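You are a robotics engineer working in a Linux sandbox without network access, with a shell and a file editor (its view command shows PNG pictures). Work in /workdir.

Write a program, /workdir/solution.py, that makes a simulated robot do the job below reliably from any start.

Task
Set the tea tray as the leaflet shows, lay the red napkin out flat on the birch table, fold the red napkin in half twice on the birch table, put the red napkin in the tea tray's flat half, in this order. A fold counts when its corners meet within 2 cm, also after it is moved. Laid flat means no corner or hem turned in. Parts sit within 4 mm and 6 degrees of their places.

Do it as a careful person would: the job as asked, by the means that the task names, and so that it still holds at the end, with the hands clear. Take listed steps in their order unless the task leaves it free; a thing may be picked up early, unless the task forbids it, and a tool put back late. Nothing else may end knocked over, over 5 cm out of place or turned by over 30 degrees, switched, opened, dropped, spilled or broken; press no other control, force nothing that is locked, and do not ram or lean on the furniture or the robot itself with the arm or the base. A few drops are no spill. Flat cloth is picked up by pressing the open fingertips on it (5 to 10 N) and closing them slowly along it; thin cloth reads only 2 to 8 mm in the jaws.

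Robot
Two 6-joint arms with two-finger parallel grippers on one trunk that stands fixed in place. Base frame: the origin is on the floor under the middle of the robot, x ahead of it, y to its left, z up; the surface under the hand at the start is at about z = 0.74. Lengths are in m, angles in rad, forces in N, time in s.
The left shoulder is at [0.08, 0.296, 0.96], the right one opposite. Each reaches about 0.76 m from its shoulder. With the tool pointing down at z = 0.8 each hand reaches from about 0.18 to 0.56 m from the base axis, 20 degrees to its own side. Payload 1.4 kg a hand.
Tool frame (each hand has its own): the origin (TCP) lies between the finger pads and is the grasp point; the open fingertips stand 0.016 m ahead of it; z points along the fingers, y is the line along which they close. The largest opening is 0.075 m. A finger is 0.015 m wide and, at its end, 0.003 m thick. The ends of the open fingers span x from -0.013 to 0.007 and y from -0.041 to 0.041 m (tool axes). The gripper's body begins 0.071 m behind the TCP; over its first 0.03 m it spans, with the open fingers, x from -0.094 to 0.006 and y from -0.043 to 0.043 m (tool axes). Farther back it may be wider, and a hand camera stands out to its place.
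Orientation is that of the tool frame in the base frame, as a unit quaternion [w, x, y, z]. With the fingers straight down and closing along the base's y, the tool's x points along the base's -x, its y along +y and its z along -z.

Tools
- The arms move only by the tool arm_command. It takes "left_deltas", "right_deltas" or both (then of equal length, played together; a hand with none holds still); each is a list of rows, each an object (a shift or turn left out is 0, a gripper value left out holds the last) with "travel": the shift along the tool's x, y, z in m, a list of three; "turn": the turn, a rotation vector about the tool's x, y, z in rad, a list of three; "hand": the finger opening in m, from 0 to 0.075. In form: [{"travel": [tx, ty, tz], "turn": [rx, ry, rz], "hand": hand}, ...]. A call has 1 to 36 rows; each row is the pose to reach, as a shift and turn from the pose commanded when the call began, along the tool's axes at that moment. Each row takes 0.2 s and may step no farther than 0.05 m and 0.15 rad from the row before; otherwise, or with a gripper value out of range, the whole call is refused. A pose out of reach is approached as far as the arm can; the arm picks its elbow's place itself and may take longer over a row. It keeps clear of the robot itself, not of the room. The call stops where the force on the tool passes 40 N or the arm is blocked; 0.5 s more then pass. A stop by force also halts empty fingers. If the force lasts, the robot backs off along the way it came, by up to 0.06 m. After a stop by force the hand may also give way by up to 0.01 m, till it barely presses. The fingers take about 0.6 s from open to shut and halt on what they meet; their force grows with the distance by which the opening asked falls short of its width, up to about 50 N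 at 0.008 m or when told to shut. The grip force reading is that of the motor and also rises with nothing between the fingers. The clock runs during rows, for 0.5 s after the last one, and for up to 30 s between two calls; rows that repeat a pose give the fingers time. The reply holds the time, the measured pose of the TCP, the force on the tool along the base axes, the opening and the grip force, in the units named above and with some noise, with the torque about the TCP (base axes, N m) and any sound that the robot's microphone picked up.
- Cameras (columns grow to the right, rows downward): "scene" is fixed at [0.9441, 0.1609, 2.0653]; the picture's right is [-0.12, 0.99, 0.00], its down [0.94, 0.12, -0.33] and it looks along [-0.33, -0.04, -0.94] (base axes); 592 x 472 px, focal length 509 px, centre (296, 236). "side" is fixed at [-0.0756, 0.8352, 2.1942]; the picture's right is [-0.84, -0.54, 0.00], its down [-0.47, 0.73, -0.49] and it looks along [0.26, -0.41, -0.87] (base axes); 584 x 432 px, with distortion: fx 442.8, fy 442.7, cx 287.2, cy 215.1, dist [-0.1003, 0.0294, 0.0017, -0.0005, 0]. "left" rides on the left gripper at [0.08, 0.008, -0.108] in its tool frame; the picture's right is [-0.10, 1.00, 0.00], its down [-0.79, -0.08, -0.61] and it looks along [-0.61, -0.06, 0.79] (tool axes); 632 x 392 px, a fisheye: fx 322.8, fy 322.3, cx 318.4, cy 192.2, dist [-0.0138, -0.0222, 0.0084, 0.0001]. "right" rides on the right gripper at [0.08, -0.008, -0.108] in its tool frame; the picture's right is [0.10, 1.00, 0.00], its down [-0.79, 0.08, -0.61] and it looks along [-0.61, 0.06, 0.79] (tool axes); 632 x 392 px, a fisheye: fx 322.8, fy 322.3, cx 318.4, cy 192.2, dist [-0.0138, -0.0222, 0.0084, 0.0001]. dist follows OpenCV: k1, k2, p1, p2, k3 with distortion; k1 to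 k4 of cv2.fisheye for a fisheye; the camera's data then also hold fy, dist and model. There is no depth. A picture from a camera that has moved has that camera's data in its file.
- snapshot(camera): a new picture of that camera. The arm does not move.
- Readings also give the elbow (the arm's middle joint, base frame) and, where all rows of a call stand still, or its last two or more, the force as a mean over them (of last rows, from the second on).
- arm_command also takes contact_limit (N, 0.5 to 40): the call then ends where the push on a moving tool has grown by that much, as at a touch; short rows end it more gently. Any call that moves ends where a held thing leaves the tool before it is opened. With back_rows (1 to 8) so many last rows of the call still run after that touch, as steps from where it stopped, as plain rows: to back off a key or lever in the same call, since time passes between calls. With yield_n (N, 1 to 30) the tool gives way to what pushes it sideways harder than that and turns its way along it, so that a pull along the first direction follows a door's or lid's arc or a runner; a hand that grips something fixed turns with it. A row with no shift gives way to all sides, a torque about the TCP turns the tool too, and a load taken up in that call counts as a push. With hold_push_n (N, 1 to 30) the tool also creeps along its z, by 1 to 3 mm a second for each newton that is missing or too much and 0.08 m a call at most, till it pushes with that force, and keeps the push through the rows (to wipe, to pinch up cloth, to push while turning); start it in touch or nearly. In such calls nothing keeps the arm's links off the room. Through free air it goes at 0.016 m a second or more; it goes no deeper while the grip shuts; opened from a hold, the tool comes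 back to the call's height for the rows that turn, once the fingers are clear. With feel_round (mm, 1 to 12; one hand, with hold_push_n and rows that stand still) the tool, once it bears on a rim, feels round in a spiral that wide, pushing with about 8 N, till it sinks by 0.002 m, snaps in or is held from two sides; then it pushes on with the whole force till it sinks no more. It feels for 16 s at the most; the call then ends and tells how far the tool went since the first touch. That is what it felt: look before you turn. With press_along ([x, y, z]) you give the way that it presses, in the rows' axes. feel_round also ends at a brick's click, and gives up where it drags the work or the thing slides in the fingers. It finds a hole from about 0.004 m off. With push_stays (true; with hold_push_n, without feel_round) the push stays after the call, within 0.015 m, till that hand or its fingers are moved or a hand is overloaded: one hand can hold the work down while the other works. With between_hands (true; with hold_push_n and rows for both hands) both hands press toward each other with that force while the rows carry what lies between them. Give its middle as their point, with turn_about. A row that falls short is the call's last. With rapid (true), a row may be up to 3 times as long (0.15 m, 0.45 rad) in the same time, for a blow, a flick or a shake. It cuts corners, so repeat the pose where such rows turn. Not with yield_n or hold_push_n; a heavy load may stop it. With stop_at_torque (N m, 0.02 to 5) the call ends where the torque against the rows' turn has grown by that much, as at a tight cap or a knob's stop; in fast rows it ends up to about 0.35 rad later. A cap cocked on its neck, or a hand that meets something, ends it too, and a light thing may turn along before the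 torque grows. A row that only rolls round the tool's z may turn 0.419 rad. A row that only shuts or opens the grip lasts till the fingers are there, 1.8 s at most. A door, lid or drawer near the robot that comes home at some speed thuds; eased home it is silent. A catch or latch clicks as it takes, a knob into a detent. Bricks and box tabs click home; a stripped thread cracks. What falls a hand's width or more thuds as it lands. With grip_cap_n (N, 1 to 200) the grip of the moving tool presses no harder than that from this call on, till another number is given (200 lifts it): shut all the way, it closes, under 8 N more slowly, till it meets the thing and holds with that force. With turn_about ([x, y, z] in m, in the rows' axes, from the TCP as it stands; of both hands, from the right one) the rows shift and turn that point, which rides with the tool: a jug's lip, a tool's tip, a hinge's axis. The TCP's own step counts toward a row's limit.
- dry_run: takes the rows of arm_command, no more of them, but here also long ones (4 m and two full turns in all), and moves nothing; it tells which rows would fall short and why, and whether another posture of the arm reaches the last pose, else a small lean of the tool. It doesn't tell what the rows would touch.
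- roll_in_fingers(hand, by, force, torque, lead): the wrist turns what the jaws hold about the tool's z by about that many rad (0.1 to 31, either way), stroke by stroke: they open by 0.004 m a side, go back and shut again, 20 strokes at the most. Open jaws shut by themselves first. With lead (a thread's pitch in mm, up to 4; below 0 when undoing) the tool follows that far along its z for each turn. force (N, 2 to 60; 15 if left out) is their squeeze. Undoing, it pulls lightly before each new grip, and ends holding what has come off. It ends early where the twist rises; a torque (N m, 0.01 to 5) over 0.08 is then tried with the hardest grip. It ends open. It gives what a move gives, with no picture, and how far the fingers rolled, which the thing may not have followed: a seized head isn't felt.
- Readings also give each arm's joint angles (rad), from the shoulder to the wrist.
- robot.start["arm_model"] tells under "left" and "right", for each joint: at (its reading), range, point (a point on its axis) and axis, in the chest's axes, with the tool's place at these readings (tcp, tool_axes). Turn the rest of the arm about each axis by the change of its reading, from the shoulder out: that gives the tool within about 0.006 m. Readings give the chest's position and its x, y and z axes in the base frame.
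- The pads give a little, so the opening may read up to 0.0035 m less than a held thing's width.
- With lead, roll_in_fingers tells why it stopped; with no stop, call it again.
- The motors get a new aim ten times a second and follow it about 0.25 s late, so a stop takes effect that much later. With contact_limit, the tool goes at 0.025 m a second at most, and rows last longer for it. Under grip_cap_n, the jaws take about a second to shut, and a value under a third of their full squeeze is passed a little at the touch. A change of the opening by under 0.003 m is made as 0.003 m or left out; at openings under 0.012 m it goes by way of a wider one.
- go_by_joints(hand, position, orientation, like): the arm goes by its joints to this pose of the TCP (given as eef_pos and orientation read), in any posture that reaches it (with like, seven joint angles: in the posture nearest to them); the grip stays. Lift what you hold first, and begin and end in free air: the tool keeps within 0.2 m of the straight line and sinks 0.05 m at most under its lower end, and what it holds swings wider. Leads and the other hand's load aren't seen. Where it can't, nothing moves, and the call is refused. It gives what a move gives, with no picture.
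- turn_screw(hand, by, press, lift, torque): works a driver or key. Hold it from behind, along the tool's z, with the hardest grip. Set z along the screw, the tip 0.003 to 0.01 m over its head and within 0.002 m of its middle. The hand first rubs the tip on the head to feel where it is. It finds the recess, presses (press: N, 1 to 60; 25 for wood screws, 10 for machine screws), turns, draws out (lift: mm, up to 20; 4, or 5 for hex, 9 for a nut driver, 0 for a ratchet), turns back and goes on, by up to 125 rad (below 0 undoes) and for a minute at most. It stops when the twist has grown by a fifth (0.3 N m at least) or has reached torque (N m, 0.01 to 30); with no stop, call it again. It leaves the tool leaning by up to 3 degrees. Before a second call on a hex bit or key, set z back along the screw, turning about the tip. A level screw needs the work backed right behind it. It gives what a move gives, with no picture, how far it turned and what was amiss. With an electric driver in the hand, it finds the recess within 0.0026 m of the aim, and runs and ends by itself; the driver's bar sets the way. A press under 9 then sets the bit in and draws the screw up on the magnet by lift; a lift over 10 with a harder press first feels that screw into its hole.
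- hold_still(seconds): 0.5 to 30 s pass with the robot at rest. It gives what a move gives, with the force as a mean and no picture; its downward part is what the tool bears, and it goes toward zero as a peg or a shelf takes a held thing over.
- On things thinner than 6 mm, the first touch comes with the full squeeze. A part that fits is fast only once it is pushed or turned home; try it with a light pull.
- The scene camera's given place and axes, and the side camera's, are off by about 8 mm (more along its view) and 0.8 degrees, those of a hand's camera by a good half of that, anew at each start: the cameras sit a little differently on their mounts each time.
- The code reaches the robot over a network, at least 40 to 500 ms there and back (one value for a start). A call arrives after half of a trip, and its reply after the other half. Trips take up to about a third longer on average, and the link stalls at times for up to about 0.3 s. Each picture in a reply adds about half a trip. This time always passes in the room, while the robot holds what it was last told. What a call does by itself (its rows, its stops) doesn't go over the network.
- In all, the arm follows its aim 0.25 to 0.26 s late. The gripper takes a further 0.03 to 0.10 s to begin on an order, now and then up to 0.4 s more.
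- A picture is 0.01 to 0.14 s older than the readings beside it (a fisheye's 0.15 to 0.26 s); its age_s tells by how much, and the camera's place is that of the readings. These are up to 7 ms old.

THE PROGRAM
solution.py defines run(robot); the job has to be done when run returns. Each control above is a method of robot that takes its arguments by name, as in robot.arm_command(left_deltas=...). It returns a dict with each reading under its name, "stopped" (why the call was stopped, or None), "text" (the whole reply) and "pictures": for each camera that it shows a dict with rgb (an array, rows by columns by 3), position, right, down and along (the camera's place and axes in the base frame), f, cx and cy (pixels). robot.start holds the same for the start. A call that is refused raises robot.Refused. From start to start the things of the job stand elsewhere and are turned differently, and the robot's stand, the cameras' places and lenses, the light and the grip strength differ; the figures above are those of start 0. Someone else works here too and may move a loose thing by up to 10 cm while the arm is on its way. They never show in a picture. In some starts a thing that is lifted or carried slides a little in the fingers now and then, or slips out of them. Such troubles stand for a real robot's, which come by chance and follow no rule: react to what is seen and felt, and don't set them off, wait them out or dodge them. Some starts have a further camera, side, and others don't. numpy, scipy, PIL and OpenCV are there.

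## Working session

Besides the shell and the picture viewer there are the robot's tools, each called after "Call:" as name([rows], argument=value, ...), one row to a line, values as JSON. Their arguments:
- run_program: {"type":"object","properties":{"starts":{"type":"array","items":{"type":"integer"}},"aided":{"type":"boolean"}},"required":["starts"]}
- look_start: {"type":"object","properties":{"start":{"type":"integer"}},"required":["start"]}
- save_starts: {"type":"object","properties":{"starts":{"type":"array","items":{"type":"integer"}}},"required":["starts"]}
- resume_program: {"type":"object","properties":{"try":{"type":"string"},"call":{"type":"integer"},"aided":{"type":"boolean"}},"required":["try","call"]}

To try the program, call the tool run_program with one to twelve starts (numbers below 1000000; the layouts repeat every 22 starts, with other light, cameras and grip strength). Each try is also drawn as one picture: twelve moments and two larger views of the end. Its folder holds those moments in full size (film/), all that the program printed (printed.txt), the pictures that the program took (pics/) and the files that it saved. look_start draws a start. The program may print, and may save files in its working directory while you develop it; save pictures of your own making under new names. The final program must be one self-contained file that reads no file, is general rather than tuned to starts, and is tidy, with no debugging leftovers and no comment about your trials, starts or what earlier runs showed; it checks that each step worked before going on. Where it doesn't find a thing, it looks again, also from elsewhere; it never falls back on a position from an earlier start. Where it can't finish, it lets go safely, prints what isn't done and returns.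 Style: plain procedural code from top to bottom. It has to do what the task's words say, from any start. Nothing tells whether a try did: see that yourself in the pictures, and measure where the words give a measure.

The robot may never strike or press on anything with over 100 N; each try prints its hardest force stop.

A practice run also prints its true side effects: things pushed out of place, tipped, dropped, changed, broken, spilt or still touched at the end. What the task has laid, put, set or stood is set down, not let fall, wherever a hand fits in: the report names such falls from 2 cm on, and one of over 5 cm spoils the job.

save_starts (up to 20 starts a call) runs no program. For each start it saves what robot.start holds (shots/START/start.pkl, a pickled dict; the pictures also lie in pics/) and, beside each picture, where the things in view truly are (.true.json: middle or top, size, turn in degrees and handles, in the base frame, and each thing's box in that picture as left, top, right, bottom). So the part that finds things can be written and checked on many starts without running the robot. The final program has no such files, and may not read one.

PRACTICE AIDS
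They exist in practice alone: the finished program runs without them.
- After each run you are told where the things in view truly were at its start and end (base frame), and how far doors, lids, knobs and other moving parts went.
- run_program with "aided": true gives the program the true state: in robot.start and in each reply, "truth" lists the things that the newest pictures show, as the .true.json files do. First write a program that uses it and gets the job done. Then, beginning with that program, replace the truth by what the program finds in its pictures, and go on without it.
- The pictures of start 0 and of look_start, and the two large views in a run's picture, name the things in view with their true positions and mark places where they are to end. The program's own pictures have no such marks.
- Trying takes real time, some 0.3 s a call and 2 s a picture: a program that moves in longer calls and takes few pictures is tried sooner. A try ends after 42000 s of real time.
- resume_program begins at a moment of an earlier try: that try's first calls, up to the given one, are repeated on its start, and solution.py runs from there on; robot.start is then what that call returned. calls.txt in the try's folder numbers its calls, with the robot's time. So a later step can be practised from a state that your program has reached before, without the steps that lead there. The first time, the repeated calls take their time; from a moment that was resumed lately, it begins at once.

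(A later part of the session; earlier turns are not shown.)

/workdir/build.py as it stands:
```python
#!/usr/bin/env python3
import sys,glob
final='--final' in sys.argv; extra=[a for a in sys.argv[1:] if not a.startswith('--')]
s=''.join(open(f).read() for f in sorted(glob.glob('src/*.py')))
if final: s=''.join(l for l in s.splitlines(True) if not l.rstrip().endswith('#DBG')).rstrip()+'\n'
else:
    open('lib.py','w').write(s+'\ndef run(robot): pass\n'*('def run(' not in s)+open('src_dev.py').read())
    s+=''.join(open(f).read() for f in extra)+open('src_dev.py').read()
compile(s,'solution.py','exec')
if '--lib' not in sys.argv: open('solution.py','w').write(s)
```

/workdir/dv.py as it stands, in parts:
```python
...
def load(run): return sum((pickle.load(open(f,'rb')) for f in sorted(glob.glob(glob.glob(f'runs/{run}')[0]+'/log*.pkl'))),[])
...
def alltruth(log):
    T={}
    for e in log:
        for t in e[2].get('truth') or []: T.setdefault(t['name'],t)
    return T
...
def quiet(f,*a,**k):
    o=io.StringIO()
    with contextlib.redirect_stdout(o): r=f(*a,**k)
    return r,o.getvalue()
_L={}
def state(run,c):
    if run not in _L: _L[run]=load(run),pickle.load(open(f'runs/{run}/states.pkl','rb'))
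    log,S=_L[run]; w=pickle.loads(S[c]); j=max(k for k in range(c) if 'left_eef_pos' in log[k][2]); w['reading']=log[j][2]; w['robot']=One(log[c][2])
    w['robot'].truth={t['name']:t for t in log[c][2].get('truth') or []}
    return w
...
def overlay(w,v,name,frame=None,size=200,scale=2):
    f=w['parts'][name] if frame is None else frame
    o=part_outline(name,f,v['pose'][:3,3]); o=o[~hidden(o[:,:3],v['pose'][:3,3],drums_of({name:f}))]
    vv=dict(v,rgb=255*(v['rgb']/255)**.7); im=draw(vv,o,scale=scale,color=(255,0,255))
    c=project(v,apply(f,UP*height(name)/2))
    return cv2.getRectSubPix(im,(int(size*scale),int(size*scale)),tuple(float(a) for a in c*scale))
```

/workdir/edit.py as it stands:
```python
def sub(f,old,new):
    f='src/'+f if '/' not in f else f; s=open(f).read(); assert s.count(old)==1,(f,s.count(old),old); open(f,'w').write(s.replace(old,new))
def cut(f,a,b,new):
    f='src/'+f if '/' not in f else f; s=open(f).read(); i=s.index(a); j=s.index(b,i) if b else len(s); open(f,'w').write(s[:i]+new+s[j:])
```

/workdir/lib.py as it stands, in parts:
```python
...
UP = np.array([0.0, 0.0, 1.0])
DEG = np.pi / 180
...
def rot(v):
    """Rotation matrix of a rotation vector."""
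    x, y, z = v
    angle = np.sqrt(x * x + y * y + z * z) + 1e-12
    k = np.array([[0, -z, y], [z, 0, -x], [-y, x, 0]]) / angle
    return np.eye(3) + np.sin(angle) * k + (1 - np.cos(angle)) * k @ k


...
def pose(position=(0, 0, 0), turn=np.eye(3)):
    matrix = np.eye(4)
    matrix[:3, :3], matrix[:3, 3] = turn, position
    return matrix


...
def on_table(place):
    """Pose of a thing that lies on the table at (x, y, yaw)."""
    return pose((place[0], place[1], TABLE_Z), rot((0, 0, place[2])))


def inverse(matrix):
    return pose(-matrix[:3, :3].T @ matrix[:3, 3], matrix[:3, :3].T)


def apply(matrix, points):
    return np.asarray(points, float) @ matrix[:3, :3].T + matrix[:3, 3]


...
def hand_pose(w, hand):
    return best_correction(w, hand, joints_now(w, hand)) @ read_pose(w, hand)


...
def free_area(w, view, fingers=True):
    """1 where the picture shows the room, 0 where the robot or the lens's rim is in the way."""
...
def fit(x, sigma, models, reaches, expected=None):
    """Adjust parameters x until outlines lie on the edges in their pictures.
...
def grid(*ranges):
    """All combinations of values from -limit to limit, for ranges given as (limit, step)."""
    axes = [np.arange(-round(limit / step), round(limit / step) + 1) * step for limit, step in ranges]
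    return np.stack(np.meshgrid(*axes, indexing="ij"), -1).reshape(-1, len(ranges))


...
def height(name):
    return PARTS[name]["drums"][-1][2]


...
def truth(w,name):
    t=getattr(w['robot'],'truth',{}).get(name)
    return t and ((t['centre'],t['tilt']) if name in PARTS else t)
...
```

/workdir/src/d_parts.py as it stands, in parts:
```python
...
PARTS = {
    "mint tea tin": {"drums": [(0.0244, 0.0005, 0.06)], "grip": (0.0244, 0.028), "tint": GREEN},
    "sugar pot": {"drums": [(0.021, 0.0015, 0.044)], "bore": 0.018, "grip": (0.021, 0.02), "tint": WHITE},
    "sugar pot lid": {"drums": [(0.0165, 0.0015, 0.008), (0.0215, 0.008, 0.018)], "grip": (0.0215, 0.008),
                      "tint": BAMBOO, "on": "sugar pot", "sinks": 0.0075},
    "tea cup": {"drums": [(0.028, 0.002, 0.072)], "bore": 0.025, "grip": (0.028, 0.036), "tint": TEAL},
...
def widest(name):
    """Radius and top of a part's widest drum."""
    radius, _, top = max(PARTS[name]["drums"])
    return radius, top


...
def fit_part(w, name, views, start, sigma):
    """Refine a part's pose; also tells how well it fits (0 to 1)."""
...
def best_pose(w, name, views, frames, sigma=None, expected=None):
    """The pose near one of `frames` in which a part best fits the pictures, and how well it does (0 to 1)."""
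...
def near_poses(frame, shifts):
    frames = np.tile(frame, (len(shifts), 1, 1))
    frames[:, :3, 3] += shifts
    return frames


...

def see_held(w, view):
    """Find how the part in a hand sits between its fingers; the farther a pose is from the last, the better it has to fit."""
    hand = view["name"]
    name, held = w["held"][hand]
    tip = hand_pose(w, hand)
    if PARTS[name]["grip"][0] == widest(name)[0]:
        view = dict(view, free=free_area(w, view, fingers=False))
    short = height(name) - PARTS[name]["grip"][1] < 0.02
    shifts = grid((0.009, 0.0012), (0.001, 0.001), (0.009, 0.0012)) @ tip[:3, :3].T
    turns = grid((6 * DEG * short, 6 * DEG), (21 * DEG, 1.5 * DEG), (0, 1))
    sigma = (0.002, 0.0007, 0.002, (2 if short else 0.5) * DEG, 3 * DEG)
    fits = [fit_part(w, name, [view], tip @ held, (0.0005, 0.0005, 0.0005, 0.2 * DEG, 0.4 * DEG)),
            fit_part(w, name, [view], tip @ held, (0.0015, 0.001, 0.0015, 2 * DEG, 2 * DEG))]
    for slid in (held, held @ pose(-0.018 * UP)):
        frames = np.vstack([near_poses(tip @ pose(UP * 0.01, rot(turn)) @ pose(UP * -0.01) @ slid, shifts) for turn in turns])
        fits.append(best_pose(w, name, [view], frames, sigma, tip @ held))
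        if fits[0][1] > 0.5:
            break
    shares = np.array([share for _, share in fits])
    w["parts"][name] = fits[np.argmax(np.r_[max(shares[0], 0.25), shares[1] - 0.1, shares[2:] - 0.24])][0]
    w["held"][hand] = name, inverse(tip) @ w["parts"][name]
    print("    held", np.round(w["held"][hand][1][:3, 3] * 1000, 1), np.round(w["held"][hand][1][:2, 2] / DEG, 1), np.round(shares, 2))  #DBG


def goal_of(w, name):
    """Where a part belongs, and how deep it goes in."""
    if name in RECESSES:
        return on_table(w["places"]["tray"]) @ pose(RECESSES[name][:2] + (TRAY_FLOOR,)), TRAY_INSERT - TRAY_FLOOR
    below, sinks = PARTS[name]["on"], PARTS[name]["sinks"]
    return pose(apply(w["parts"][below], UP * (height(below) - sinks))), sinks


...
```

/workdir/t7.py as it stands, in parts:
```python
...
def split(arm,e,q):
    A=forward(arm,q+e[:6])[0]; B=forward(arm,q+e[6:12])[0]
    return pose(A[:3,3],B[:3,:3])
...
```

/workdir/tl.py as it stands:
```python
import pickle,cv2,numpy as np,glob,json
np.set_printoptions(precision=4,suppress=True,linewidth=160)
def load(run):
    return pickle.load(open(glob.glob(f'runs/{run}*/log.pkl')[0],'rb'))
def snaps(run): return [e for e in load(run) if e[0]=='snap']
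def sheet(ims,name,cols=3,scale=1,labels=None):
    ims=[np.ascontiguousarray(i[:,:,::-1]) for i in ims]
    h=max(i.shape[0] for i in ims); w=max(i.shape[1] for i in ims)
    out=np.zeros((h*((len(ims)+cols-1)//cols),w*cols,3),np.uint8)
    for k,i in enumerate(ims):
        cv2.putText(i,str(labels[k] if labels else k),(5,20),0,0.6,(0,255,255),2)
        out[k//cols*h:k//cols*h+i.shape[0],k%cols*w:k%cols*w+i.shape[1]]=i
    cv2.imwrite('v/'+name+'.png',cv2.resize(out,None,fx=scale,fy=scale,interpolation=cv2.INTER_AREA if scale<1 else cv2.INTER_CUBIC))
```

```bash
cd /workdir && ls runs/123_start349 | head -30; python3 - <<'E'
import glob,re
import numpy as np
rows=[]
for d in sorted(glob.glob('runs/123_*')+glob.glob('runs/116_*')):
    name=None; call=None
    for l in open(d+'/dbg.txt'):
        if l.startswith('== '): name=' '.join(l.split()[1:-1])
        if l.startswith('  look'): call=l.split()[1]
        if l.startswith('    held'):
            g=re.findall(r'\[([^\]]*)\]',l); sh=[float(x) for x in g[2].split()]
            rows.append((name,sh[0]))
            if sh[0]<0.36: print(d[5:],call,name,g[0].split(),g[1].split(),sh)
for n in set(r[0] for r in rows):
    print(n,np.percentile([r[1] for r in rows if r[0]==n],[0,2,10,50]).round(2))
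E
```

```text
calls.txt
dbg.txt
film
film.png
log00.pkl
log01.pkl
log02.pkl
pics
printed.txt
solution.py
states.pkl
116_start330 95 sugar pot ['4.2', '-0.', '36.2'] ['-13.8', '-0.'] [0.25, 0.28, 0.6]
116_start330 98 sugar pot ['13.8', '0.4', '45.6'] ['-14.1', '-0.'] [0.14, 0.19, 0.55]
116_start331 152 mint tea tin ['22.4', '-0.7', '33.9'] ['-35.1', '0.3'] [0.23, 0.38, 0.67]
116_start331 212 sugar pot ['14.5', '-0.1', '34.1'] ['-28.8', '0.'] [0.32, 0.35, 0.52]
116_start331 338 tea cup ['17.1', '-0.4', '48.6'] ['-21.6', '0.4'] [0.35, 0.37, 0.66]
116_start331 386 tea infuser ['19.4', '-0.', '54.6'] ['-23.6', '0.3'] [0.34, 0.34, 0.77]
116_start331 389 tea infuser ['15.4', '0.1', '55.3'] ['-18.3', '-0.3'] [0.23, 0.52, 0.78]
116_start333 52 mint tea tin ['11.2', '-0.6', '41.7'] ['-20.2', '-0.1'] [0.3, 0.33, 0.6]
116_start335 288 cup lid ['8.7', '-0.5', '33.9'] ['-19.8', '-0.3'] [0.21, 0.54, 0.64]
116_start336 52 mint tea tin ['21.', '-0.4', '36.7'] ['-36.4', '0.'] [0.29, 0.35, 0.75]
116_start336 203 tea cup ['10.2', '-1.5', '50.3'] ['-14.8', '0.2'] [0.25, 0.55, 0.73]
116_start336 245 tea infuser ['13.8', '-1.1', '57.7'] ['-18.4', '0.3'] [0.18, 0.32, 0.59]
116_start337 209 sugar pot lid ['13.9', '-0.1', '21.5'] ['-43.9', '-0.'] [0.33, 0.43, 0.46]
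116_start337 252 tea cup ['16.1', '0.', '49.2'] ['-24.1', '0.'] [0.2, 0.44, 0.7]
116_start339 206 tea cup ['9.8', '0.5', '50.3'] ['-14.5', '0.1'] [0.33, 0.4, 0.69]
116_start340 105 mint tea tin ['22.8', '0.7', '38.'] ['-33.6', '0.3'] [0.32, 0.35, 0.67]
116_start340 291 tea infuser ['23.6', '1.', '52.8'] ['-22.1', '-0.8'] [0.28, 0.26, 0.7]
116_start341 180 sugar pot ['22.1', '0.2', '33.'] ['-37.8', '-0.2'] [0.16, 0.19, 0.51]
116_start341 194 sugar pot ['25.2', '0.3', '36.8'] ['-37.5', '-0.4'] [0.18, 0.21, 0.52]
116_start343 52 mint tea tin ['15.5', '-0.6', '41.'] ['-27.1', '0.2'] [0.22, 0.29, 0.68]
116_start343 216 tea cup ['20.1', '0.6', '47.'] ['-26.5', '-0.5'] [0.22, 0.24, 0.69]
116_start345 56 mint tea tin ['17.3', '-0.8', '51.2'] ['-22.4', '0.4'] [0.33, 0.39, 0.71]
116_start345 208 tea cup ['11.3', '-1.', '51.4'] ['-14.7', '-0.1'] [0.27, 0.28, 0.3]
116_start345 213 tea cup ['11.4', '-1.2', '51.4'] ['-14.7', '-0.1'] [0.27, 0.29, 0.29]
116_start345 217 tea cup ['11.5', '-0.9', '51.5'] ['-14.7', '-0.1'] [0.27, 0.27, 0.4]
116_start345 221 tea cup ['11.5', '-1.', '51.4'] ['-14.8', '-0.1'] [0.25, 0.25, 0.4]
116_start345 224 tea cup ['11.5', '-0.8', '51.3'] ['-14.8', '-0.1'] [0.26, 0.26, 0.4]
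116_start345 229 tea cup ['11.5', '-1.', '51.3'] ['-14.9', '-0.2'] [0.32, 0.31, 0.34]
116_start345 234 tea cup ['11.5', '-0.7', '51.3'] ['-14.9', '-0.2'] [0.25, 0.25, 0.44]
116_start345 238 tea cup ['11.5', '-1.', '51.2'] ['-14.9', '-0.2'] [0.26, 0.27, 0.37]
116_start345 241 tea cup ['11.4', '-1.2', '51.1'] ['-15.', '-0.2'] [0.26, 0.26, 0.38]
116_start345 247 tea cup ['11.5', '-0.8', '51.1'] ['-14.9', '-0.2'] [0.24, 0.27, 0.32]
116_start345 251 tea cup ['11.7', '-1.2', '51.2'] ['-14.9', '-0.2'] [0.25, 0.24, 0.33]
116_start345 255 tea cup ['11.7', '-0.9', '51.2'] ['-14.9', '-0.2'] [0.23, 0.25, 0.32]
116_start345 262 tea cup ['11.8', '-1.1', '51.2'] ['-14.9', '-0.3'] [0.27, 0.32, 0.32]
116_start345 270 tea cup ['11.7', '-0.2', '51.3'] ['-14.9', '-0.2'] [0.21, 0.23, 0.34]
116_start345 277 tea cup ['11.6', '0.2', '51.3'] ['-15.', '-0.2'] [0.25, 0.24, 0.39]
123_start341 94 sugar pot ['7.6', '0.', '36.5'] ['-14.8', '-0.'] [0.12, 0.14, 0.26, 0.29]
123_start341 98 sugar pot ['7.6', '0.1', '36.5'] ['-14.8', '0.'] [0.14, 0.16, 0.3, 0.42]
123_start341 107 sugar pot ['7.7', '-0.3', '36.7'] ['-14.8', '-0.'] [0.16, 0.2, 0.4, 0.48]
123_start341 116 sugar pot ['23.7', '-0.8', '46.5'] ['-24.8', '0.3'] [0.19, 0.2, 0.4, 0.54]
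123_start341 238 sugar pot lid ['12.', '-0.2', '21.7'] ['-36.4', '0.5'] [0.28, 0.41, 0.43, 0.24]
123_start345 197 tea cup ['10.4', '-1.7', '50.1'] ['-14.5', '0.7'] [0.25, 0.71, 0.69, 0.33]
123_start346 201 tea cup ['9.8', '-0.1', '50.1'] ['-14.9', '0.1'] [0.23, 0.44, 0.66, 0.36]
123_start346 251 tea infuser ['8.1', '-0.2', '50.2'] ['-14.7', '-0.5'] [0.13, 0.18, 0.69, 0.41]
123_start346 269 tea infuser ['10.5', '0.8', '51.1'] ['-17.5', '-0.9'] [0.35, 0.59, 0.66, 0.44]
123_start346 273 tea infuser ['18.5', '1.', '45.6'] ['-25.4', '-1.3'] [0.18, 0.28, 0.94, 0.45]
123_start347 327 tea cup ['9.9', '1.', '50.2'] ['-14.4', '0.'] [0.24, 0.42, 0.68, 0.43]
123_start348 226 tea infuser ['7.', '-1.5', '50.9'] ['-13.7', '0.4'] [0.09, 0.11, 0.66, 0.34]
123_start348 249 tea infuser ['19.4', '-0.5', '45.5'] ['-27.5', '0.'] [0.23, 0.24, 0.92, 0.36]
123_start349 107 sugar pot ['12.2', '-2.', '35.2'] ['-24.', '-0.2'] [0.22, 0.31, 0.65, 0.32]
123_start349 227 tea cup ['9.4', '-1.4', '51.1'] ['-14.6', '-0.1'] [0.24, 0.24, 0.67, 0.35]
123_start350 307 cup lid ['4.3', '-0.7', '31.3'] ['-14.8', '0.2'] [0.24, 0.28, 0.66, 0.38]
123_start354 198 tea cup ['8.9', '-1.3', '52.7'] ['-14.9', '-0.1'] [0.23, 0.29, 0.58, 0.34]
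123_start354 301 cup lid ['4.7', '-1.', '31.3'] ['-15.8', '-0.'] [0.19, 0.68, 0.66, 0.38]
123_start360 127 sugar pot ['9.2', '1.4', '35.2'] ['-23.6', '0.1'] [0.12, 0.26, 0.62, 0.22]
123_start364 110 sugar pot ['10.1', '-0.5', '36.2'] ['-19.6', '-0.'] [0.16, 0.19, 0.38, 0.42]
123_start364 114 sugar pot ['10.', '-0.7', '36.1'] ['-19.6', '-0.1'] [0.16, 0.14, 0.39, 0.38]
123_start364 118 sugar pot ['9.8', '-1.1', '36.'] ['-19.6', '-0.1'] [0.15, 0.18, 0.35, 0.36]
123_start364 122 sugar pot ['9.7', '-1.4', '35.9'] ['-19.6', '-0.1'] [0.25, 0.2, 0.38, 0.42]
123_start364 130 sugar pot ['9.4', '-1.9', '35.7'] ['-19.7', '-0.2'] [0.21, 0.19, 0.38, 0.4]
123_start364 134 sugar pot ['8.9', '-0.7', '54.6'] ['-17.8', '-0.'] [0.22, 0.28, 0.41, 0.5]
123_start364 219 sugar pot ['11.2', '-0.9', '40.'] ['-18.7', '0.2'] [0.33, 0.53, 0.65, 0.74]
123_start364 335 tea cup ['11.8', '-1.1', '51.7'] ['-14.8', '-0.2'] [0.14, 0.17, 0.27, 0.49]
123_start364 342 tea cup ['11.4', '-1.4', '51.4'] ['-15.', '-0.2'] [0.2, 0.23, 0.33, 0.45]
123_start364 350 tea cup ['11.3', '-1.6', '51.3'] ['-15.', '-0.2'] [0.2, 0.21, 0.29, 0.38]
123_start364 354 tea cup ['11.4', '-2.', '51.4'] ['-15.', '-0.3'] [0.16, 0.16, 0.31, 0.4]
123_start364 362 tea cup ['11.6', '-2.1', '51.6'] ['-15.', '-0.3'] [0.18, 0.18, 0.29, 0.36]
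123_start364 367 tea cup ['11.7', '-2.1', '51.7'] ['-14.9', '-0.3'] [0.14, 0.21, 0.33, 0.44]
123_start364 375 tea cup ['11.7', '-2.2', '51.7'] ['-15.', '-0.3'] [0.17, 0.18, 0.33, 0.43]
123_start364 383 tea cup ['11.5', '-2.2', '51.6'] ['-15.1', '-0.3'] [0.14, 0.16, 0.27, 0.34]
123_start364 392 tea cup ['11.6', '-2.', '51.8'] ['-15.', '-0.3'] [0.17, 0.16, 0.32, 0.29]
cup lid [0.19 0.3  0.58 0.76]
tea cup [0.14 0.16 0.24 0.61]
sugar pot [0.12 0.16 0.45 0.65]
sugar pot lid [0.28 0.38 0.44 0.58]
tea infuser [0.09 0.18 0.57 0.67]
mint tea tin [0.22 0.31 0.53 0.67]
```

```bash
cd /workdir && cat dv.py && cat t111.py && sed -n 1,272p src/b_vision.py
```

```text
import pickle,cv2,numpy as np,glob,json
from lib import *
from tl import sheet
np.set_printoptions(precision=4,suppress=True,linewidth=170)
def load(run): return sum((pickle.load(open(f,'rb')) for f in sorted(glob.glob(glob.glob(f'runs/{run}')[0]+'/log*.pkl'))),[])
def world(run,tag):
    return pickle.load(open(f'runs/{run}/w_{tag}.pkl','rb'))
class One:
    def __init__(s,r): s.r=r; s.log=[]
    def snapshot(s,camera): return s.r
def view_at(w,log,i):
    j=max(k for k in range(i) if 'left_eef_pos' in log[k][2])
    w['reading']=log[j][2]; w['robot']=One(log[i][2])
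    v=take(w,log[i][1]['camera']); v['call']=i; v['truth']={t['name']:t for t in log[i][2].get('truth') or []}
    return v
def views(w,log,names=None):
    return [view_at(w,log,i) for i,e in enumerate(log) if e[0]=='snapshot' and (names is None or e[1]['camera'] in names)]
def draw(view,outline,good=None,scale=2,camera=None,im=None,color=None):
    if im is None: im=cv2.resize(np.clip(view['rgb'],0,255).astype(np.uint8),None,fx=scale,fy=scale,interpolation=cv2.INTER_CUBIC)
    px=project(view,outline[:,:3],camera)
    for k,p in enumerate(px):
        if abs(p).max()<3000:
            c=color or ((0,255,0) if good is None or good[k] else (255,0,255))
            cv2.circle(im,tuple(np.round(((p+.5)*scale-.5)*16).astype(int)),16,c,-1,cv2.LINE_AA,4)
    return im
def alltruth(log):
    T={}
    for e in log:
        for t in e[2].get('truth') or []: T.setdefault(t['name'],t)
    return T
import io,contextlib
def quiet(f,*a,**k):
    o=io.StringIO()
    with contextlib.redirect_stdout(o): r=f(*a,**k)
    return r,o.getvalue()
_L={}
def state(run,c):
    if run not in _L: _L[run]=load(run),pickle.load(open(f'runs/{run}/states.pkl','rb'))
    log,S=_L[run]; w=pickle.loads(S[c]); j=max(k for k in range(c) if 'left_eef_pos' in log[k][2]); w['reading']=log[j][2]; w['robot']=One(log[c][2])
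    w['robot'].truth={t['name']:t for t in log[c][2].get('truth') or []}
    return w
def calls(run):
    if run not in _L: _L[run]=load(run),pickle.load(open(f'runs/{run}/states.pkl','rb'))
    return sorted(_L[run][1])
def overlay(w,v,name,frame=None,size=200,scale=2):
    f=w['parts'][name] if frame is None else frame
    o=part_outline(name,f,v['pose'][:3,3]); o=o[~hidden(o[:,:3],v['pose'][:3,3],drums_of({name:f}))]
    vv=dict(v,rgb=255*(v['rgb']/255)**.7); im=draw(vv,o,scale=scale,color=(255,0,255))
    c=project(v,apply(f,UP*height(name)/2))
    return cv2.getRectSubPix(im,(int(size*scale),int(size*scale)),tuple(float(a) for a in c*scale))
from dv import *
import sys
ims=[];L=[]
for r in sys.argv[1].split(','):
  d=glob.glob(f'runs/{r}_*')[0]; run=d[5:]; log=load(run); S=[(int(l.split()[1]),l.split()[2]) for l in open(d+'/dbg.txt') if l.startswith('SHOT')]
  c=[c for c,t in S if t=='pressed'][0]
  for h in HANDS:
    w=state(run,c); v=view_at(w,log,c+(h=='right')); v=dict(v,pose=w['local'][h]@v['pose']); T=alltruth(log); T.update(v['truth']); tb=w['places']['table']
    p=apply(on_table(tb)@inverse(on_table(np.r_[T['birch table']['top'][:2],0])),T['red napkin']['own_corners'])
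    tips=apply(hand_pose(w,h),[(0,-opening(w,h)/2,TIP),(0,opening(w,h)/2,TIP)])
    im=draw(dict(v,rgb=255*(v['rgb']/255)**.8),np.vstack([p,tips,(p+np.roll(p,1,0))/2]),scale=2,color=(0,0,255)); ims.append(im[:500]); L.append(r+h)
sheet(ims,'a',1,1,L)

# ---------------------------------------------------------------- cameras

def stated_pose(picture):
    axes = np.transpose([picture["right"], picture["down"], picture["along"]])
    return pose(picture["position"], Rotation.from_matrix(axes).as_matrix())


def take(w, name):
    """A new picture, with its lens and what is needed to work out where it was taken from."""
    picture = w["robot"].snapshot(camera=name)["pictures"][name]
    view = {"name": name, "rgb": picture["rgb"].astype(np.float32), "stated": stated_pose(picture),
            "focal": np.array([picture["f"], picture.get("fy", picture["f"])]),
            "centre": np.array([picture["cx"], picture["cy"]]) - 0.5,
            "dist": picture.get("dist"), "fisheye": picture.get("model") == "fisheye", "blurred": {},
            "joints": {hand: joints_now(w, hand) for hand in HANDS},
            "openings": {hand: opening(w, hand) for hand in HANDS}}
    view["pose"] = camera_pose(w, view, w["errors"][name])
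    view["free"] = free_area(w, view)
    return view


def camera_pose(w, view, errors):
    name = view["name"]
    if name in HANDS:
        return correction(w["arms"][name], errors, view["joints"][name]) @ view["stated"] @ small_motion(errors[15:])
    return view["stated"] @ small_motion(errors)


def lens(view, local):
    """Pixels of points that are given in the camera's own axes."""
    x, y, z = local[..., 0], local[..., 1], local[..., 2]
    k = view["dist"]
    if view["fisheye"]:
        radius = np.hypot(x, y) + 1e-12
        angle = np.arctan2(radius, z)
        a2 = np.minimum(angle * angle, 2.2)
        scale = angle * (1 + a2 * (k[0] + a2 * (k[1] + a2 * (k[2] + a2 * k[3])))) / radius
        x, y = x * scale, y * scale
    else:
        x, y = x / np.maximum(z, 0.01), y / np.maximum(z, 0.01)
        if k is not None:
            r2 = np.minimum(x * x + y * y, 1.5)
            scale = 1 + r2 * (k[0] + r2 * (k[1] + r2 * k[4]))
            x, y = (x * scale + 2 * k[2] * x * y + k[3] * (r2 + 2 * x * x),
                    y * scale + 2 * k[3] * x * y + k[2] * (r2 + 2 * y * y))
    return np.stack([x, y], -1) * view["focal"] + view["centre"]


def project(view, points, camera=None):
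    return lens(view, apply(inverse(view["pose"] if camera is None else camera), points))


def sample(image, pixels):
    """Image values at any array of pixels; zero outside the picture."""
    shape = pixels.shape[:-1]
    flat = np.clip(pixels.reshape(-1, 2), -9, 9999).astype(np.float32)
    grid = np.vstack([flat, np.zeros((1000 - len(flat) % 1000, 2), np.float32)]).reshape(-1, 1000, 2)
    values = cv2.remap(image, grid, None, cv2.INTER_LINEAR)
    return values.reshape((-1,) + image.shape[2:])[:len(flat)].reshape(shape + image.shape[2:])


def box_corners(xs, ys, zs):
    return np.array([(x, y, z) for x in xs for y in ys for z in zs], float)


def hand_solids(width):
    """Convex pieces of the gripper in the tool frame: two fingers, the body, the camera on its stalk."""
    fingers = [np.vstack([box_corners((-0.006, 0.007), (inner, inner + side * 0.003), (TIP,)),
                          box_corners((-0.032, 0.007), (inner, inner + side * 0.009), (-0.02,)),
                          box_corners((-0.088, 0.007), (inner, inner + side * 0.027), (-0.062,))])
               for side, inner in ((-1, -width / 2), (1, width / 2))]
    pieces = [finger[part] for finger in fingers for part in (slice(0, 8), slice(4, 12))]
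    return pieces + [box_corners((-0.094, 0.008), (-0.05, 0.05), (-0.062, -0.1))]


def paint_out(mask, view, camera, points):
    """Clear from a mask the picture of a convex solid."""
    shares = np.linspace(0, 1, 6)[:, None, None, None]
    local = apply(inverse(camera), (points[:, None] * shares + points[None] * (1 - shares)).reshape(-1, 3))
    local = local[local[:, 2] > 0.005]
    if len(local):
        cv2.fillConvexPoly(mask, cv2.convexHull(np.clip(lens(view, local), -3000, 3000).astype(np.int32)), 0)


def free_area(w, view, fingers=True):
    """1 where the picture shows the room, 0 where the robot or the lens's rim is in the way."""
    mask = np.ones(view["rgb"].shape[:2], np.uint8)
    if view["fisheye"]:
        rows, columns = np.indices(mask.shape)
        mask[np.hypot(columns - view["centre"][0], rows - view["centre"][1]) > view["focal"][0]] = 0
    for hand in HANDS:
        tip, places = forward(w["arms"][hand], view["joints"][hand] + w["errors"][hand][:6])
        if hand == view["name"]:
            for solid in hand_solids(view["openings"][hand])[0 if fingers else -1:]:
                paint_out(mask, view, w["mounts"][hand] @ small_motion(w["errors"][hand][15:]), solid)
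            continue
        stalk = box_corners((0.0, 0.105), (-0.022, 0.022), (-0.1, -0.135))
        for solid in hand_solids(view["openings"][hand]) + [stalk]:
            paint_out(mask, view, view["pose"], apply(tip, solid))
        ball = 0.05 * unit(box_corners((-1, 0, 1), (-1, 0, 1), (-1, 0, 1)))[::2]
        chain = np.vstack([places[1:], apply(tip, (-0.044, 0, -0.1))])
        for a, b in zip(chain, chain[1:]):
            paint_out(mask, view, view["pose"], np.vstack([a + ball, b + ball]))
    margin = 9 if view["name"] in HANDS else 5
    return cv2.erode(mask, np.ones((margin, margin), np.uint8), borderValue=0).astype(np.float32)


# ---------------------------------------------------------------- fitting outlines to pictures
# An outline is an array with one row per point: place (3), direction of the edge (3), outward
# direction (3), and the colour step that is expected on going outward (3; zeros for any step).

GAMMA = 2.2                                # a lens blurs light, so edges are placed in light, not in pixel values
ANY = (0, 0, 0)
BRIGHTER = np.array([0.5, 0.5, 0.0])


def outline_of(points, along, outward, step):
    return np.hstack([np.broadcast_to(np.asarray(a, float), np.shape(points)) for a in (points, along, outward, step)])


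def edge(a, b, outward, step, count=24):
    return outline_of(np.linspace(a, b, count), unit(np.subtract(b, a)), outward, step)


def spokes(count):
    angles = np.arange(count) * 2 * np.pi / count
    return np.stack([np.cos(angles), np.sin(angles), 0 * angles], 1)


def ring(centre, radius, step, count=40):
    outward = spokes(count)
    return outline_of(centre + radius * outward, outward[:, [1, 0, 2]] * (-1, 1, 0), outward, step)


def placed(matrix, outline):
    turn = matrix[:3, :3].T
    return np.hstack([apply(matrix, outline[:, :3]), outline[:, 3:6] @ turn, outline[:, 6:9] @ turn, outline[:, 9:]])


def in_picture(view, camera, outline):
    """Pixels of an outline, and its outward normals in the picture."""
    points = outline[:, :3]
    pixels, ahead, outside = project(view, [points, points + 1e-4 * outline[:, 3:6], points + 1e-4 * outline[:, 6:9]],
                                     camera)
    normals = unit((ahead - pixels)[:, ::-1] * (1, -1))
    return pixels, normals * np.where(np.sum((outside - pixels) * normals, 1) < 0, -1, 1)[:, None]


def hidden(points, eye, drums):
    """Which points are hidden from the eye by drums, each given as (pose, radius, foot, top)."""
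    covered = np.zeros(len(points), bool)
    for frame, radius, foot, top in drums:
        start = apply(inverse(frame), points)
        ray = apply(inverse(frame), eye) - start + 1e-9
        square, dot = np.sum(ray[:, :2] ** 2, 1), np.sum(start[:, :2] * ray[:, :2], 1)
        root = np.sqrt(np.maximum(dot ** 2 - square * (np.sum(start[:, :2] ** 2, 1) - (radius - 0.0002) ** 2), 0))
        levels = np.sort((np.array([[foot + 0.0002], [top - 0.0002]]) - start[:, 2]) / ray[:, 2], 0)
        covered |= (np.maximum(np.maximum((-dot - root) / square, levels[0]), 0)
                    < np.minimum(np.minimum((-dot + root) / square, levels[1]), 1))
    return covered


def step_strength(steps, expected):
    """How well colour steps (points, ..., 3) agree with the steps expected at those points."""
    expected = expected.reshape((len(expected),) + (1,) * (steps.ndim - 2) + (3,))
    return np.where(expected.any(-1), np.sum(steps * expected, -1), np.linalg.norm(steps, axis=-1) / 1.7)


def find_edges(image, pixels, normals, expected, reach):
    """Offsets along the normals to the best edges within `reach` pixels, and the edges' strengths."""
    offsets = np.arange(-reach - 1.5, reach + 1.51, 0.5)
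    line = pixels[:, None] + offsets[None, :, None] * normals[:, None]
    sideways = (normals[:, ::-1] * (1, -1))[:, None]
    light = (sample(image, np.array([line - sideways, line, line + sideways])) ** GAMMA).mean(0) + 100
    profile = light * light.mean(1, keepdims=True) ** (1 / GAMMA - 1) / GAMMA
    strength, offsets = step_strength(profile[:, 4:] - profile[:, :-4], expected), offsets[3:-3]
    before, here, after = strength[:, :-2], strength[:, 1:-1], strength[:, 2:]
    merit = np.where((here >= before) & (here > after), np.sqrt(np.maximum(here, 0)), 0)
    best = np.arange(len(pixels)), np.argmax(merit * np.exp(-0.5 * (offsets / (0.8 * reach)) ** 2), 1)
    bend = np.minimum(before[best] - 2 * here[best] + after[best], -1e-6)
    fine = np.clip(0.25 * (before[best] - after[best]) / bend, -0.25, 0.25)
    return offsets[best[1]] + fine, merit[best] ** 2


def fit(x, sigma, models, reaches, expected=None):
    """Adjust parameters x until outlines lie on the edges in their pictures.

    Each model is (view, indices of the parameters it uses, function of x that gives the camera's pose, the
    outline and the drums that may hide it). Returns x, its covariance, and for each model which points
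    were looked for and which of them were found.
    """
    expected = x if expected is None else expected
    for reach in reaches:
        systems = []
        for view, used, model in models:
            camera, outline, drums = model(x)
            pixels, normals = in_picture(view, camera, outline)
            seen = ~hidden(outline[:, :3], camera[:3, 3], drums) & (sample(view["free"], pixels) > 0.99)
            offsets, strengths = find_edges(view["rgb"], pixels, normals, outline[:, 9:], reach)
            slopes = np.zeros((len(pixels), len(x)))
            for index in used:
                camera, outline, _ = model(x + 1e-6 * (np.arange(len(x)) == index))
                slopes[:, index] = np.sum((project(view, outline[:, :3], camera) - pixels) * normals, 1) / 1e-6
            systems.append((slopes, offsets, seen * np.clip((strengths - 3) / 12, 0, 1), seen))
        slopes, offsets, weights, _ = (np.concatenate(part) for part in zip(*systems))
        change = np.zeros(len(x))
        for spread in (0.7, 0.45, 0.3, 0.2, 0.2):
            trust = weights / (1 + ((offsets - slopes @ change) / (spread * reach)) ** 2) ** 2
            normal = slopes.T @ (slopes * trust[:, None]) + np.diag(sigma ** -2.0)
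            change = np.linalg.solve(normal, slopes.T @ (offsets * trust) + (expected - x) / sigma ** 2)
        x = x + change
    found = [(seen, (weights > 0.25) & (np.abs(offsets - slopes @ change) < 0.9))
             for slopes, offsets, weights, seen in systems]
    return x, np.linalg.inv(normal), found


def agreement(found):
    """The share of the points looked for that were found, and their number."""
    hits = sum(int(good.sum()) for _, good in found)
    return hits / max(1, sum(int(seen.sum()) for seen, _ in found)), hits


def match_scores(view, outline, candidates, blur, camera=None):
    """How well an outline fits at each set of candidate points (candidates, points, 3)."""
    camera = view["pose"] if camera is None else camera
    if blur not in view["blurred"]:
        view["blurred"][blur] = np.log(cv2.GaussianBlur(view["rgb"], (0, 0), blur) + 20)
    normals = 1.3 * blur * in_picture(view, camera, outline)[1]
    pixels = project(view, candidates, camera)
    steps = sample(view["blurred"][blur], pixels + normals) - sample(view["blurred"][blur], pixels - normals)
    strength = np.clip(step_strength(steps.swapaxes(0, 1), outline[:, 9:]).T, -0.1, 0.25)
    free = cv2.erode(view["free"], np.ones((int(2 * blur) + 1,) * 2, np.uint8), borderValue=0)
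    return np.sum(strength * sample(free, pixels), 1)


def edge_maps(view, reach):
    """For twelve directions: how near each pixel is to an edge that faces that way (1: on it, 0: out of reach)."""
    if "edges" not in view:
        image = cv2.GaussianBlur(16 * np.sqrt(view["rgb"] + 4), (0, 0), 1.3)
        slopes = np.array([cv2.Sobel(image, -1, 1, 0), cv2.Sobel(image, -1, 0, 1)])
        dx, dy = np.take_along_axis(slopes, np.hypot(*slopes).argmax(-1)[None, :, :, None], -1)[..., 0]
        edges, facing = cv2.Canny(np.int16(dx), np.int16(dy), 9, 18, L2gradient=True) > 0, np.arctan2(dy, dx)
        view["edges"] = np.array([cv2.distanceTransform(np.uint8(~edges | (np.abs(np.sin(facing - angle)) > 0.28)), cv2.DIST_L2, 3)
                                  for angle in np.arange(12) * np.pi / 12])
    return np.maximum(1 - view["edges"] / reach, 0) * view["free"]


def grid(*ranges):
    """All combinations of values from -limit to limit, for ranges given as (limit, step)."""
    axes = [np.arange(-round(limit / step), round(limit / step) + 1) * step for limit, step in ranges]
    return np.stack(np.meshgrid(*axes, indexing="ij"), -1).reshape(-1, len(ranges))


def top_view(view, image, xs, ys, height=0.0):
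    """An image of a view redrawn on a level plane; rows run along xs and columns along ys."""
    x, y = np.meshgrid(xs, ys, indexing="ij")
    return sample(image, project(view, np.stack([x, y, np.full_like(x, TABLE_Z + height)], -1)))



def chroma(rgb):
    """Redness and blueness, whatever the brightness."""
    logs = np.log(rgb + 10)
    return logs[..., [0, 2]] - logs[..., 1:2]


def tints(w, view):
    """A picture's colours beside that of the table top."""
    if "tints" not in view:
        view["tints"] = chroma(cv2.GaussianBlur(view["rgb"], (0, 0), 0.8)) - w["table tint"][view["name"]]
    return view["tints"]
```

```bash
cd /workdir && cat > t120.py <<'E'
# see_held on logged calls: RUN:call,...
from dv import *
import sys,time
ims=[];L=[]
for a in sys.argv[1].split(','):
    run,c=a.split(':'); c=int(c); log=load(run) if run not in __import__('dv')._L else __import__('dv')._L[run][0]
    w=state(run,c); v,_=quiet(look,w,'left'); name=w['held']['left'][0]
    t=time.time(); _,o=quiet(see_held,w,v); print(a,name,o.strip(),round(time.time()-t,1))
    T=w['robot'].truth.get(name); print('   est',apply(w['parts'][name],UP*height(name)/2).round(4),round(np.arccos(w['parts'][name][2,2])/DEG),'true',T and (T['centre'],T['tilt']))
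    ims.append(overlay(w,v,name,size=230)); L.append(a[-7:])
sheet(ims,'a',int(sys.argv[2]),1,L)
E
./build.py --lib >/dev/null; python3 t120.py 123_start341:94,123_start341:98,123_start341:116,123_start364:110,123_start364:134,123_start364:335,123_start364:342,123_start364:219 4
```

```text
123_start341:94 sugar pot held [ 7.6  0.  36.5] [-14.8  -0. ] [0.12 0.14 0.26 0.29] 1.0
   est [0.3752 0.1383 0.7884] 26 true ([0.367, 0.142, 0.772], 15)
123_start341:98 sugar pot held [ 7.6  0.1 36.5] [-14.8   0. ] [0.14 0.16 0.3  0.42] 0.9
   est [0.4126 0.1382 0.7963] 2 true ([0.396, 0.142, 0.781], 10)
123_start341:116 sugar pot held [23.7 -0.8 46.5] [-24.8   0.3] [0.19 0.2  0.4  0.54] 1.0
   est [0.4036 0.24   0.7773] 11 true ([0.394, 0.241, 0.778], 11)
123_start364:110 sugar pot held [10.1 -0.5 36.2] [-19.6  -0. ] [0.16 0.19 0.38 0.42] 1.0
   est [0.307  0.1547 0.7857] 20 true ([0.318, 0.157, 0.77], 14)
123_start364:134 sugar pot held [ 8.9 -0.7 54.6] [-17.8  -0. ] [0.22 0.28 0.41 0.5 ] 0.7
   est [0.6217 0.3578 0.7636] 2 true ([0.62, 0.354, 0.768], 2)
123_start364:335 tea cup held [11.8 -1.1 51.7] [-14.8  -0.2] [0.14 0.17 0.27 0.49] 1.0
   est [0.5055 0.407  0.8165] 2 true ([0.505, 0.408, 0.784], 7)
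123_start364:342 tea cup held [11.4 -1.4 51.4] [-15.   -0.2] [0.2  0.23 0.33 0.45] 0.9
   est [0.5322 0.309  0.8103] 2 true ([0.531, 0.31, 0.778], 5)
123_start364:219 sugar pot held [11.2 -0.9 40. ] [-18.7   0.2] [0.33 0.53 0.65 0.74] 0.6
   est [0.6211 0.3463 0.8084] 3 true ([0.624, 0.344, 0.809], 2)
```

View /workdir/v/a.png

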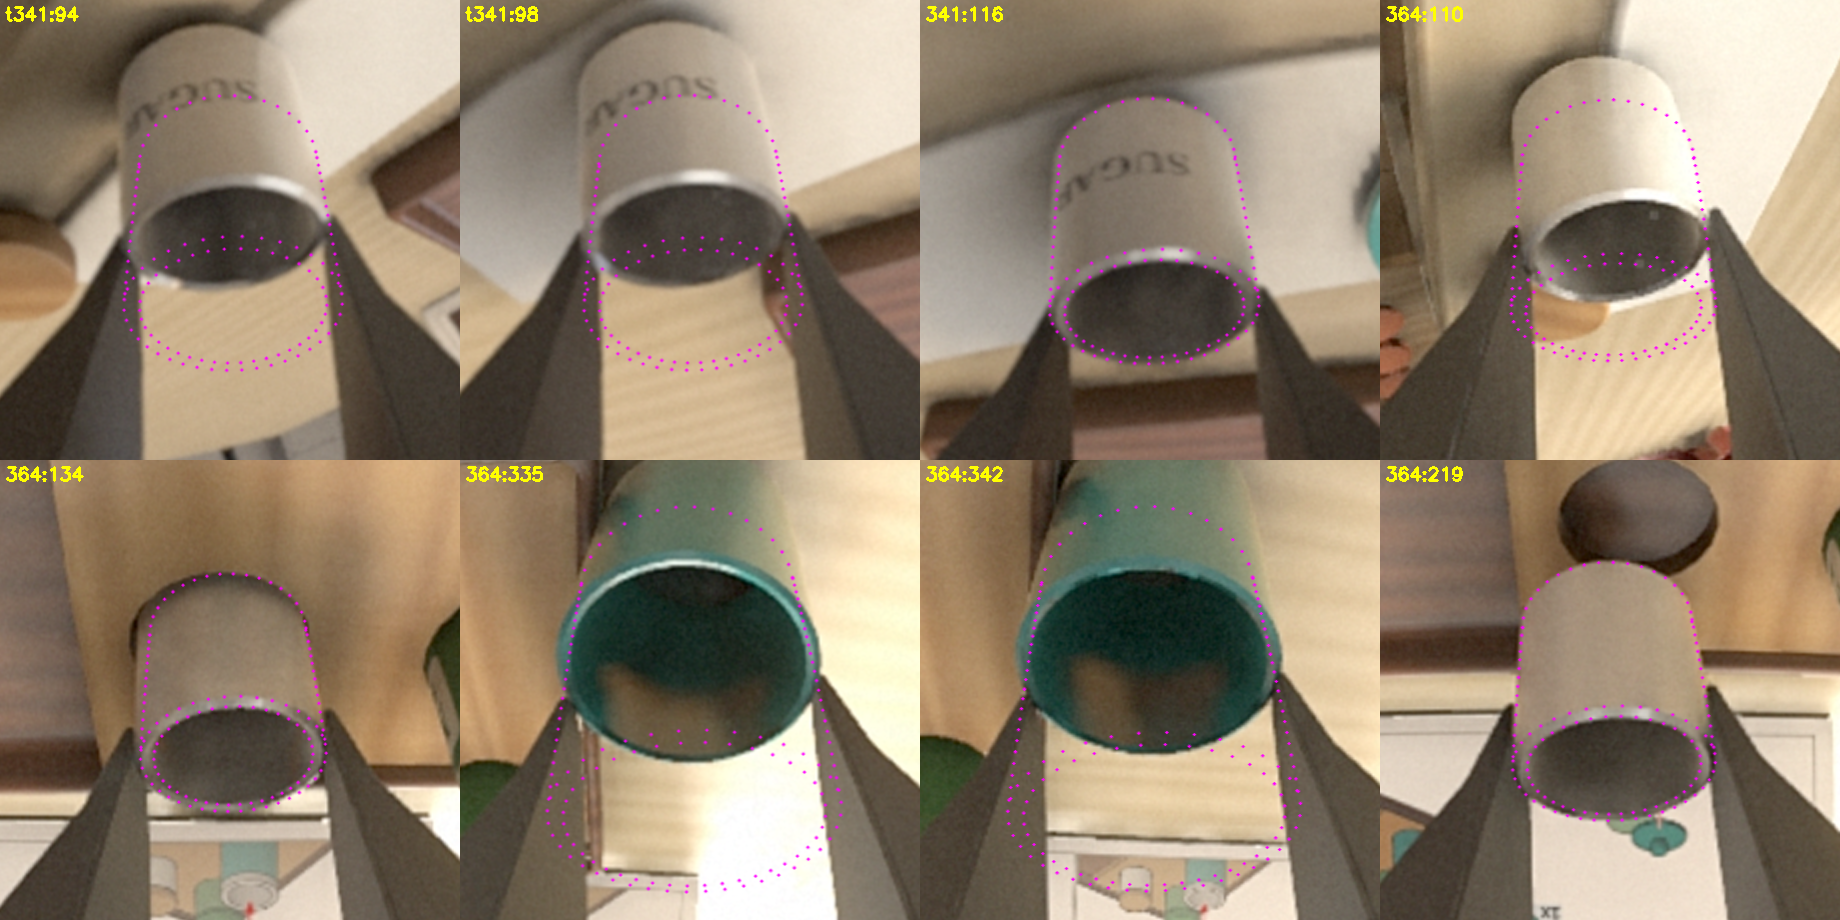

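```bash
cd /workdir
python3 - <<'E'
from edit import *
cut('d_parts.py','def see_held(w, view):','def goal_of(w, name):','''def see_held(w, view):
    """Find how the part in a hand sits between its fingers; the farther a pose is from the last, the better it has to fit."""
    hand = view["name"]
    name, held = w["held"][hand]
    tip = hand_pose(w, hand)
    if PARTS[name]["grip"][0] == widest(name)[0]:
        view = dict(view, free=free_area(w, view, fingers=False))
    short = height(name) - PARTS[name]["grip"][1] < 0.02
    sigma = (0.002, 0.0007, 0.002, (2 if short else 0.5) * DEG, 3 * DEG)
    fits = [fit_part(w, name, [view], tip @ held, (0.0005, 0.0005, 0.0005, 0.2 * DEG, 0.4 * DEG)),
            fit_part(w, name, [view], tip @ held, (0.0015, 0.001, 0.0015, 2 * DEG, 2 * DEG))]
    for slid, reach, step in ((0, 0.009, 0.0012), (0.018, 0.021, 0.0015)):
        shifts = grid((reach, step), (0.001, 0.001), (reach, step)) @ tip[:3, :3].T - slid * UP
        frames = np.vstack([near_poses(tip @ pose(UP * 0.01, rot(turn)) @ pose(UP * -0.01) @ held, shifts)
                            for turn in grid((6 * DEG * short, 6 * DEG), (21 * DEG, (3 if slid else 1.5) * DEG), (0, 1))])
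        fits.append(best_pose(w, name, [view], frames, sigma, tip @ held))
        if fits[0][1] > 0.5:
            break
    shares = np.array([share for _, share in fits])
    w["parts"][name] = fits[np.argmax(np.r_[max(shares[0], 0.25), shares[1] - 0.1, shares[2:] - 0.24])][0]
    w["held"][hand] = name, inverse(tip) @ w["parts"][name]
    w["fits"] = fits  #DBG
    print("    held", np.round(w["held"][hand][1][:3, 3] * 1000, 1), np.round(w["held"][hand][1][:2, 2] / DEG, 1), np.round(shares, 2))  #DBG


''')
E
./build.py --lib >/dev/null
cat > t121.py <<'E'
# all held looks with a poor first fit: candidates vs truth
from dv import *
import sys,re
for d in sorted(glob.glob(f'runs/{sys.argv[1]}_*'))[int(sys.argv[2])::2]:
    run=d[5:]; cs=[]
    for l in open(d+'/dbg.txt'):
        if l.startswith('  look'): call=int(l.split()[1])
        if l.startswith('    held'):
            sh=[float(x) for x in re.findall(r'\[([^\]]*)\]',l)[2].split()]
            if sh[0]<0.42: cs.append(call)
    for c in cs:
        w=state(run,c); v,_=quiet(look,w,'left'); name=w['held']['left'][0]; quiet(see_held,w,v)
        log=__import__('dv')._L[run][0]; T=alltruth(log[:60]); T.update(w['robot'].truth)
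        if name not in w['robot'].truth: continue
        M=on_table(w['places']['table'])@inverse(on_table(np.r_[T['birch table']['top'][:2],0])); p=apply(M,T[name]['centre'])
        print(run[9:],c,name,' '.join(f"{s:.2f}/{np.linalg.norm(apply(f,UP*height(name)/2)-p)*1000:.0f}" if f is not None else '-' for f,s in w['fits']),flush=True)
    __import__('dv')._L.clear()
E
(python3 t121.py 123 0 > /tmp/o0 & python3 t121.py 123 1 > /tmp/o1; wait); cat /tmp/o0 /tmp/o1
```

```text
341 94 sugar pot 0.12/17 0.14/17 0.26/6 0.41/25
341 98 sugar pot 0.14/18 0.16/18 0.30/11 0.43/6
341 107 sugar pot 0.16/16 0.20/16 0.40/4 0.46/2
341 116 sugar pot 0.19/16 0.20/16 0.40/3 0.53/4
341 220 sugar pot lid 0.41/7 0.55/7 0.53/7 0.51/7
341 238 sugar pot lid 0.28/5 0.41/4 0.43/5 0.41/5
341 243 sugar pot lid 0.38/4 0.43/4 0.47/5 0.47/5
341 246 sugar pot lid 0.40/4 0.43/5 0.38/9 0.53/6
346 201 tea cup 0.23/3 0.44/4 0.66/2 0.67/2
346 251 tea infuser 0.13/3 0.18/3 0.69/4 0.38/17
346 269 tea infuser 0.35/6 0.59/6 0.66/4 0.69/4
346 273 tea infuser 0.18/8 0.28/8 0.94/2 0.93/2
348 138 sugar pot lid 0.38/3 0.61/3 0.63/2 0.61/4
348 226 tea infuser 0.09/4 0.11/3 0.66/2 0.66/2
348 249 tea infuser 0.23/9 0.24/8 0.92/3 0.93/2
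350 307 cup lid 0.24/3 0.28/3 0.66/2 0.64/2
354 198 tea cup 0.23/2 0.29/2 0.58/2 0.58/2
354 301 cup lid 0.19/2 0.68/2 0.66/2 0.66/2
360 81 mint tea tin 0.37/3 0.63/2 0.73/1 0.72/1
360 127 sugar pot 0.12/4 0.26/3 0.62/2 0.35/16
345 165 sugar pot lid 0.38/2 0.54/2 0.59/3 0.59/3
345 197 tea cup 0.25/2 0.71/2 0.69/2 0.69/2
347 52 mint tea tin 0.39/4 0.37/4 0.67/1 0.75/1
347 327 tea cup 0.24/2 0.42/2 0.68/2 0.68/2
349 107 sugar pot 0.22/2 0.31/2 0.65/2 0.29/28
349 227 tea cup 0.24/2 0.24/2 0.67/3 0.66/3
351 105 sugar pot 0.38/2 0.41/2 0.75/1 0.74/1
359 341 tea cup 0.41/3 0.58/2 0.73/1 0.72/2
364 110 sugar pot 0.16/18 0.19/18 0.38/6 0.29/31
364 114 sugar pot 0.16/16 0.14/16 0.39/5 0.38/19
364 118 sugar pot 0.15/15 0.18/15 0.35/4 0.41/17
364 122 sugar pot 0.25/15 0.20/15 0.38/5 0.48/12
364 130 sugar pot 0.21/15 0.19/15 0.38/6 0.52/24
364 134 sugar pot 0.22/13 0.28/13 0.41/3 0.50/9
364 219 sugar pot 0.33/4 0.53/3 0.65/3 0.80/3
364 335 tea cup 0.14/34 0.17/33 0.27/25 0.60/11
364 342 tea cup 0.20/33 0.23/33 0.33/27 0.46/5
364 350 tea cup 0.20/34 0.21/33 0.29/27 0.42/13
364 354 tea cup 0.16/30 0.16/30 0.31/25 0.44/7
364 362 tea cup 0.18/39 0.18/39 0.29/43 0.46/19
364 367 tea cup 0.14/38 0.21/37 0.33/39 0.47/18
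364 375 tea cup 0.17/34 0.18/34 0.33/40 0.50/7
364 383 tea cup 0.14/37 0.16/37 0.27/45 0.76/4
364 392 tea cup 0.17/38 0.16/38 0.32/37 0.71/5
```

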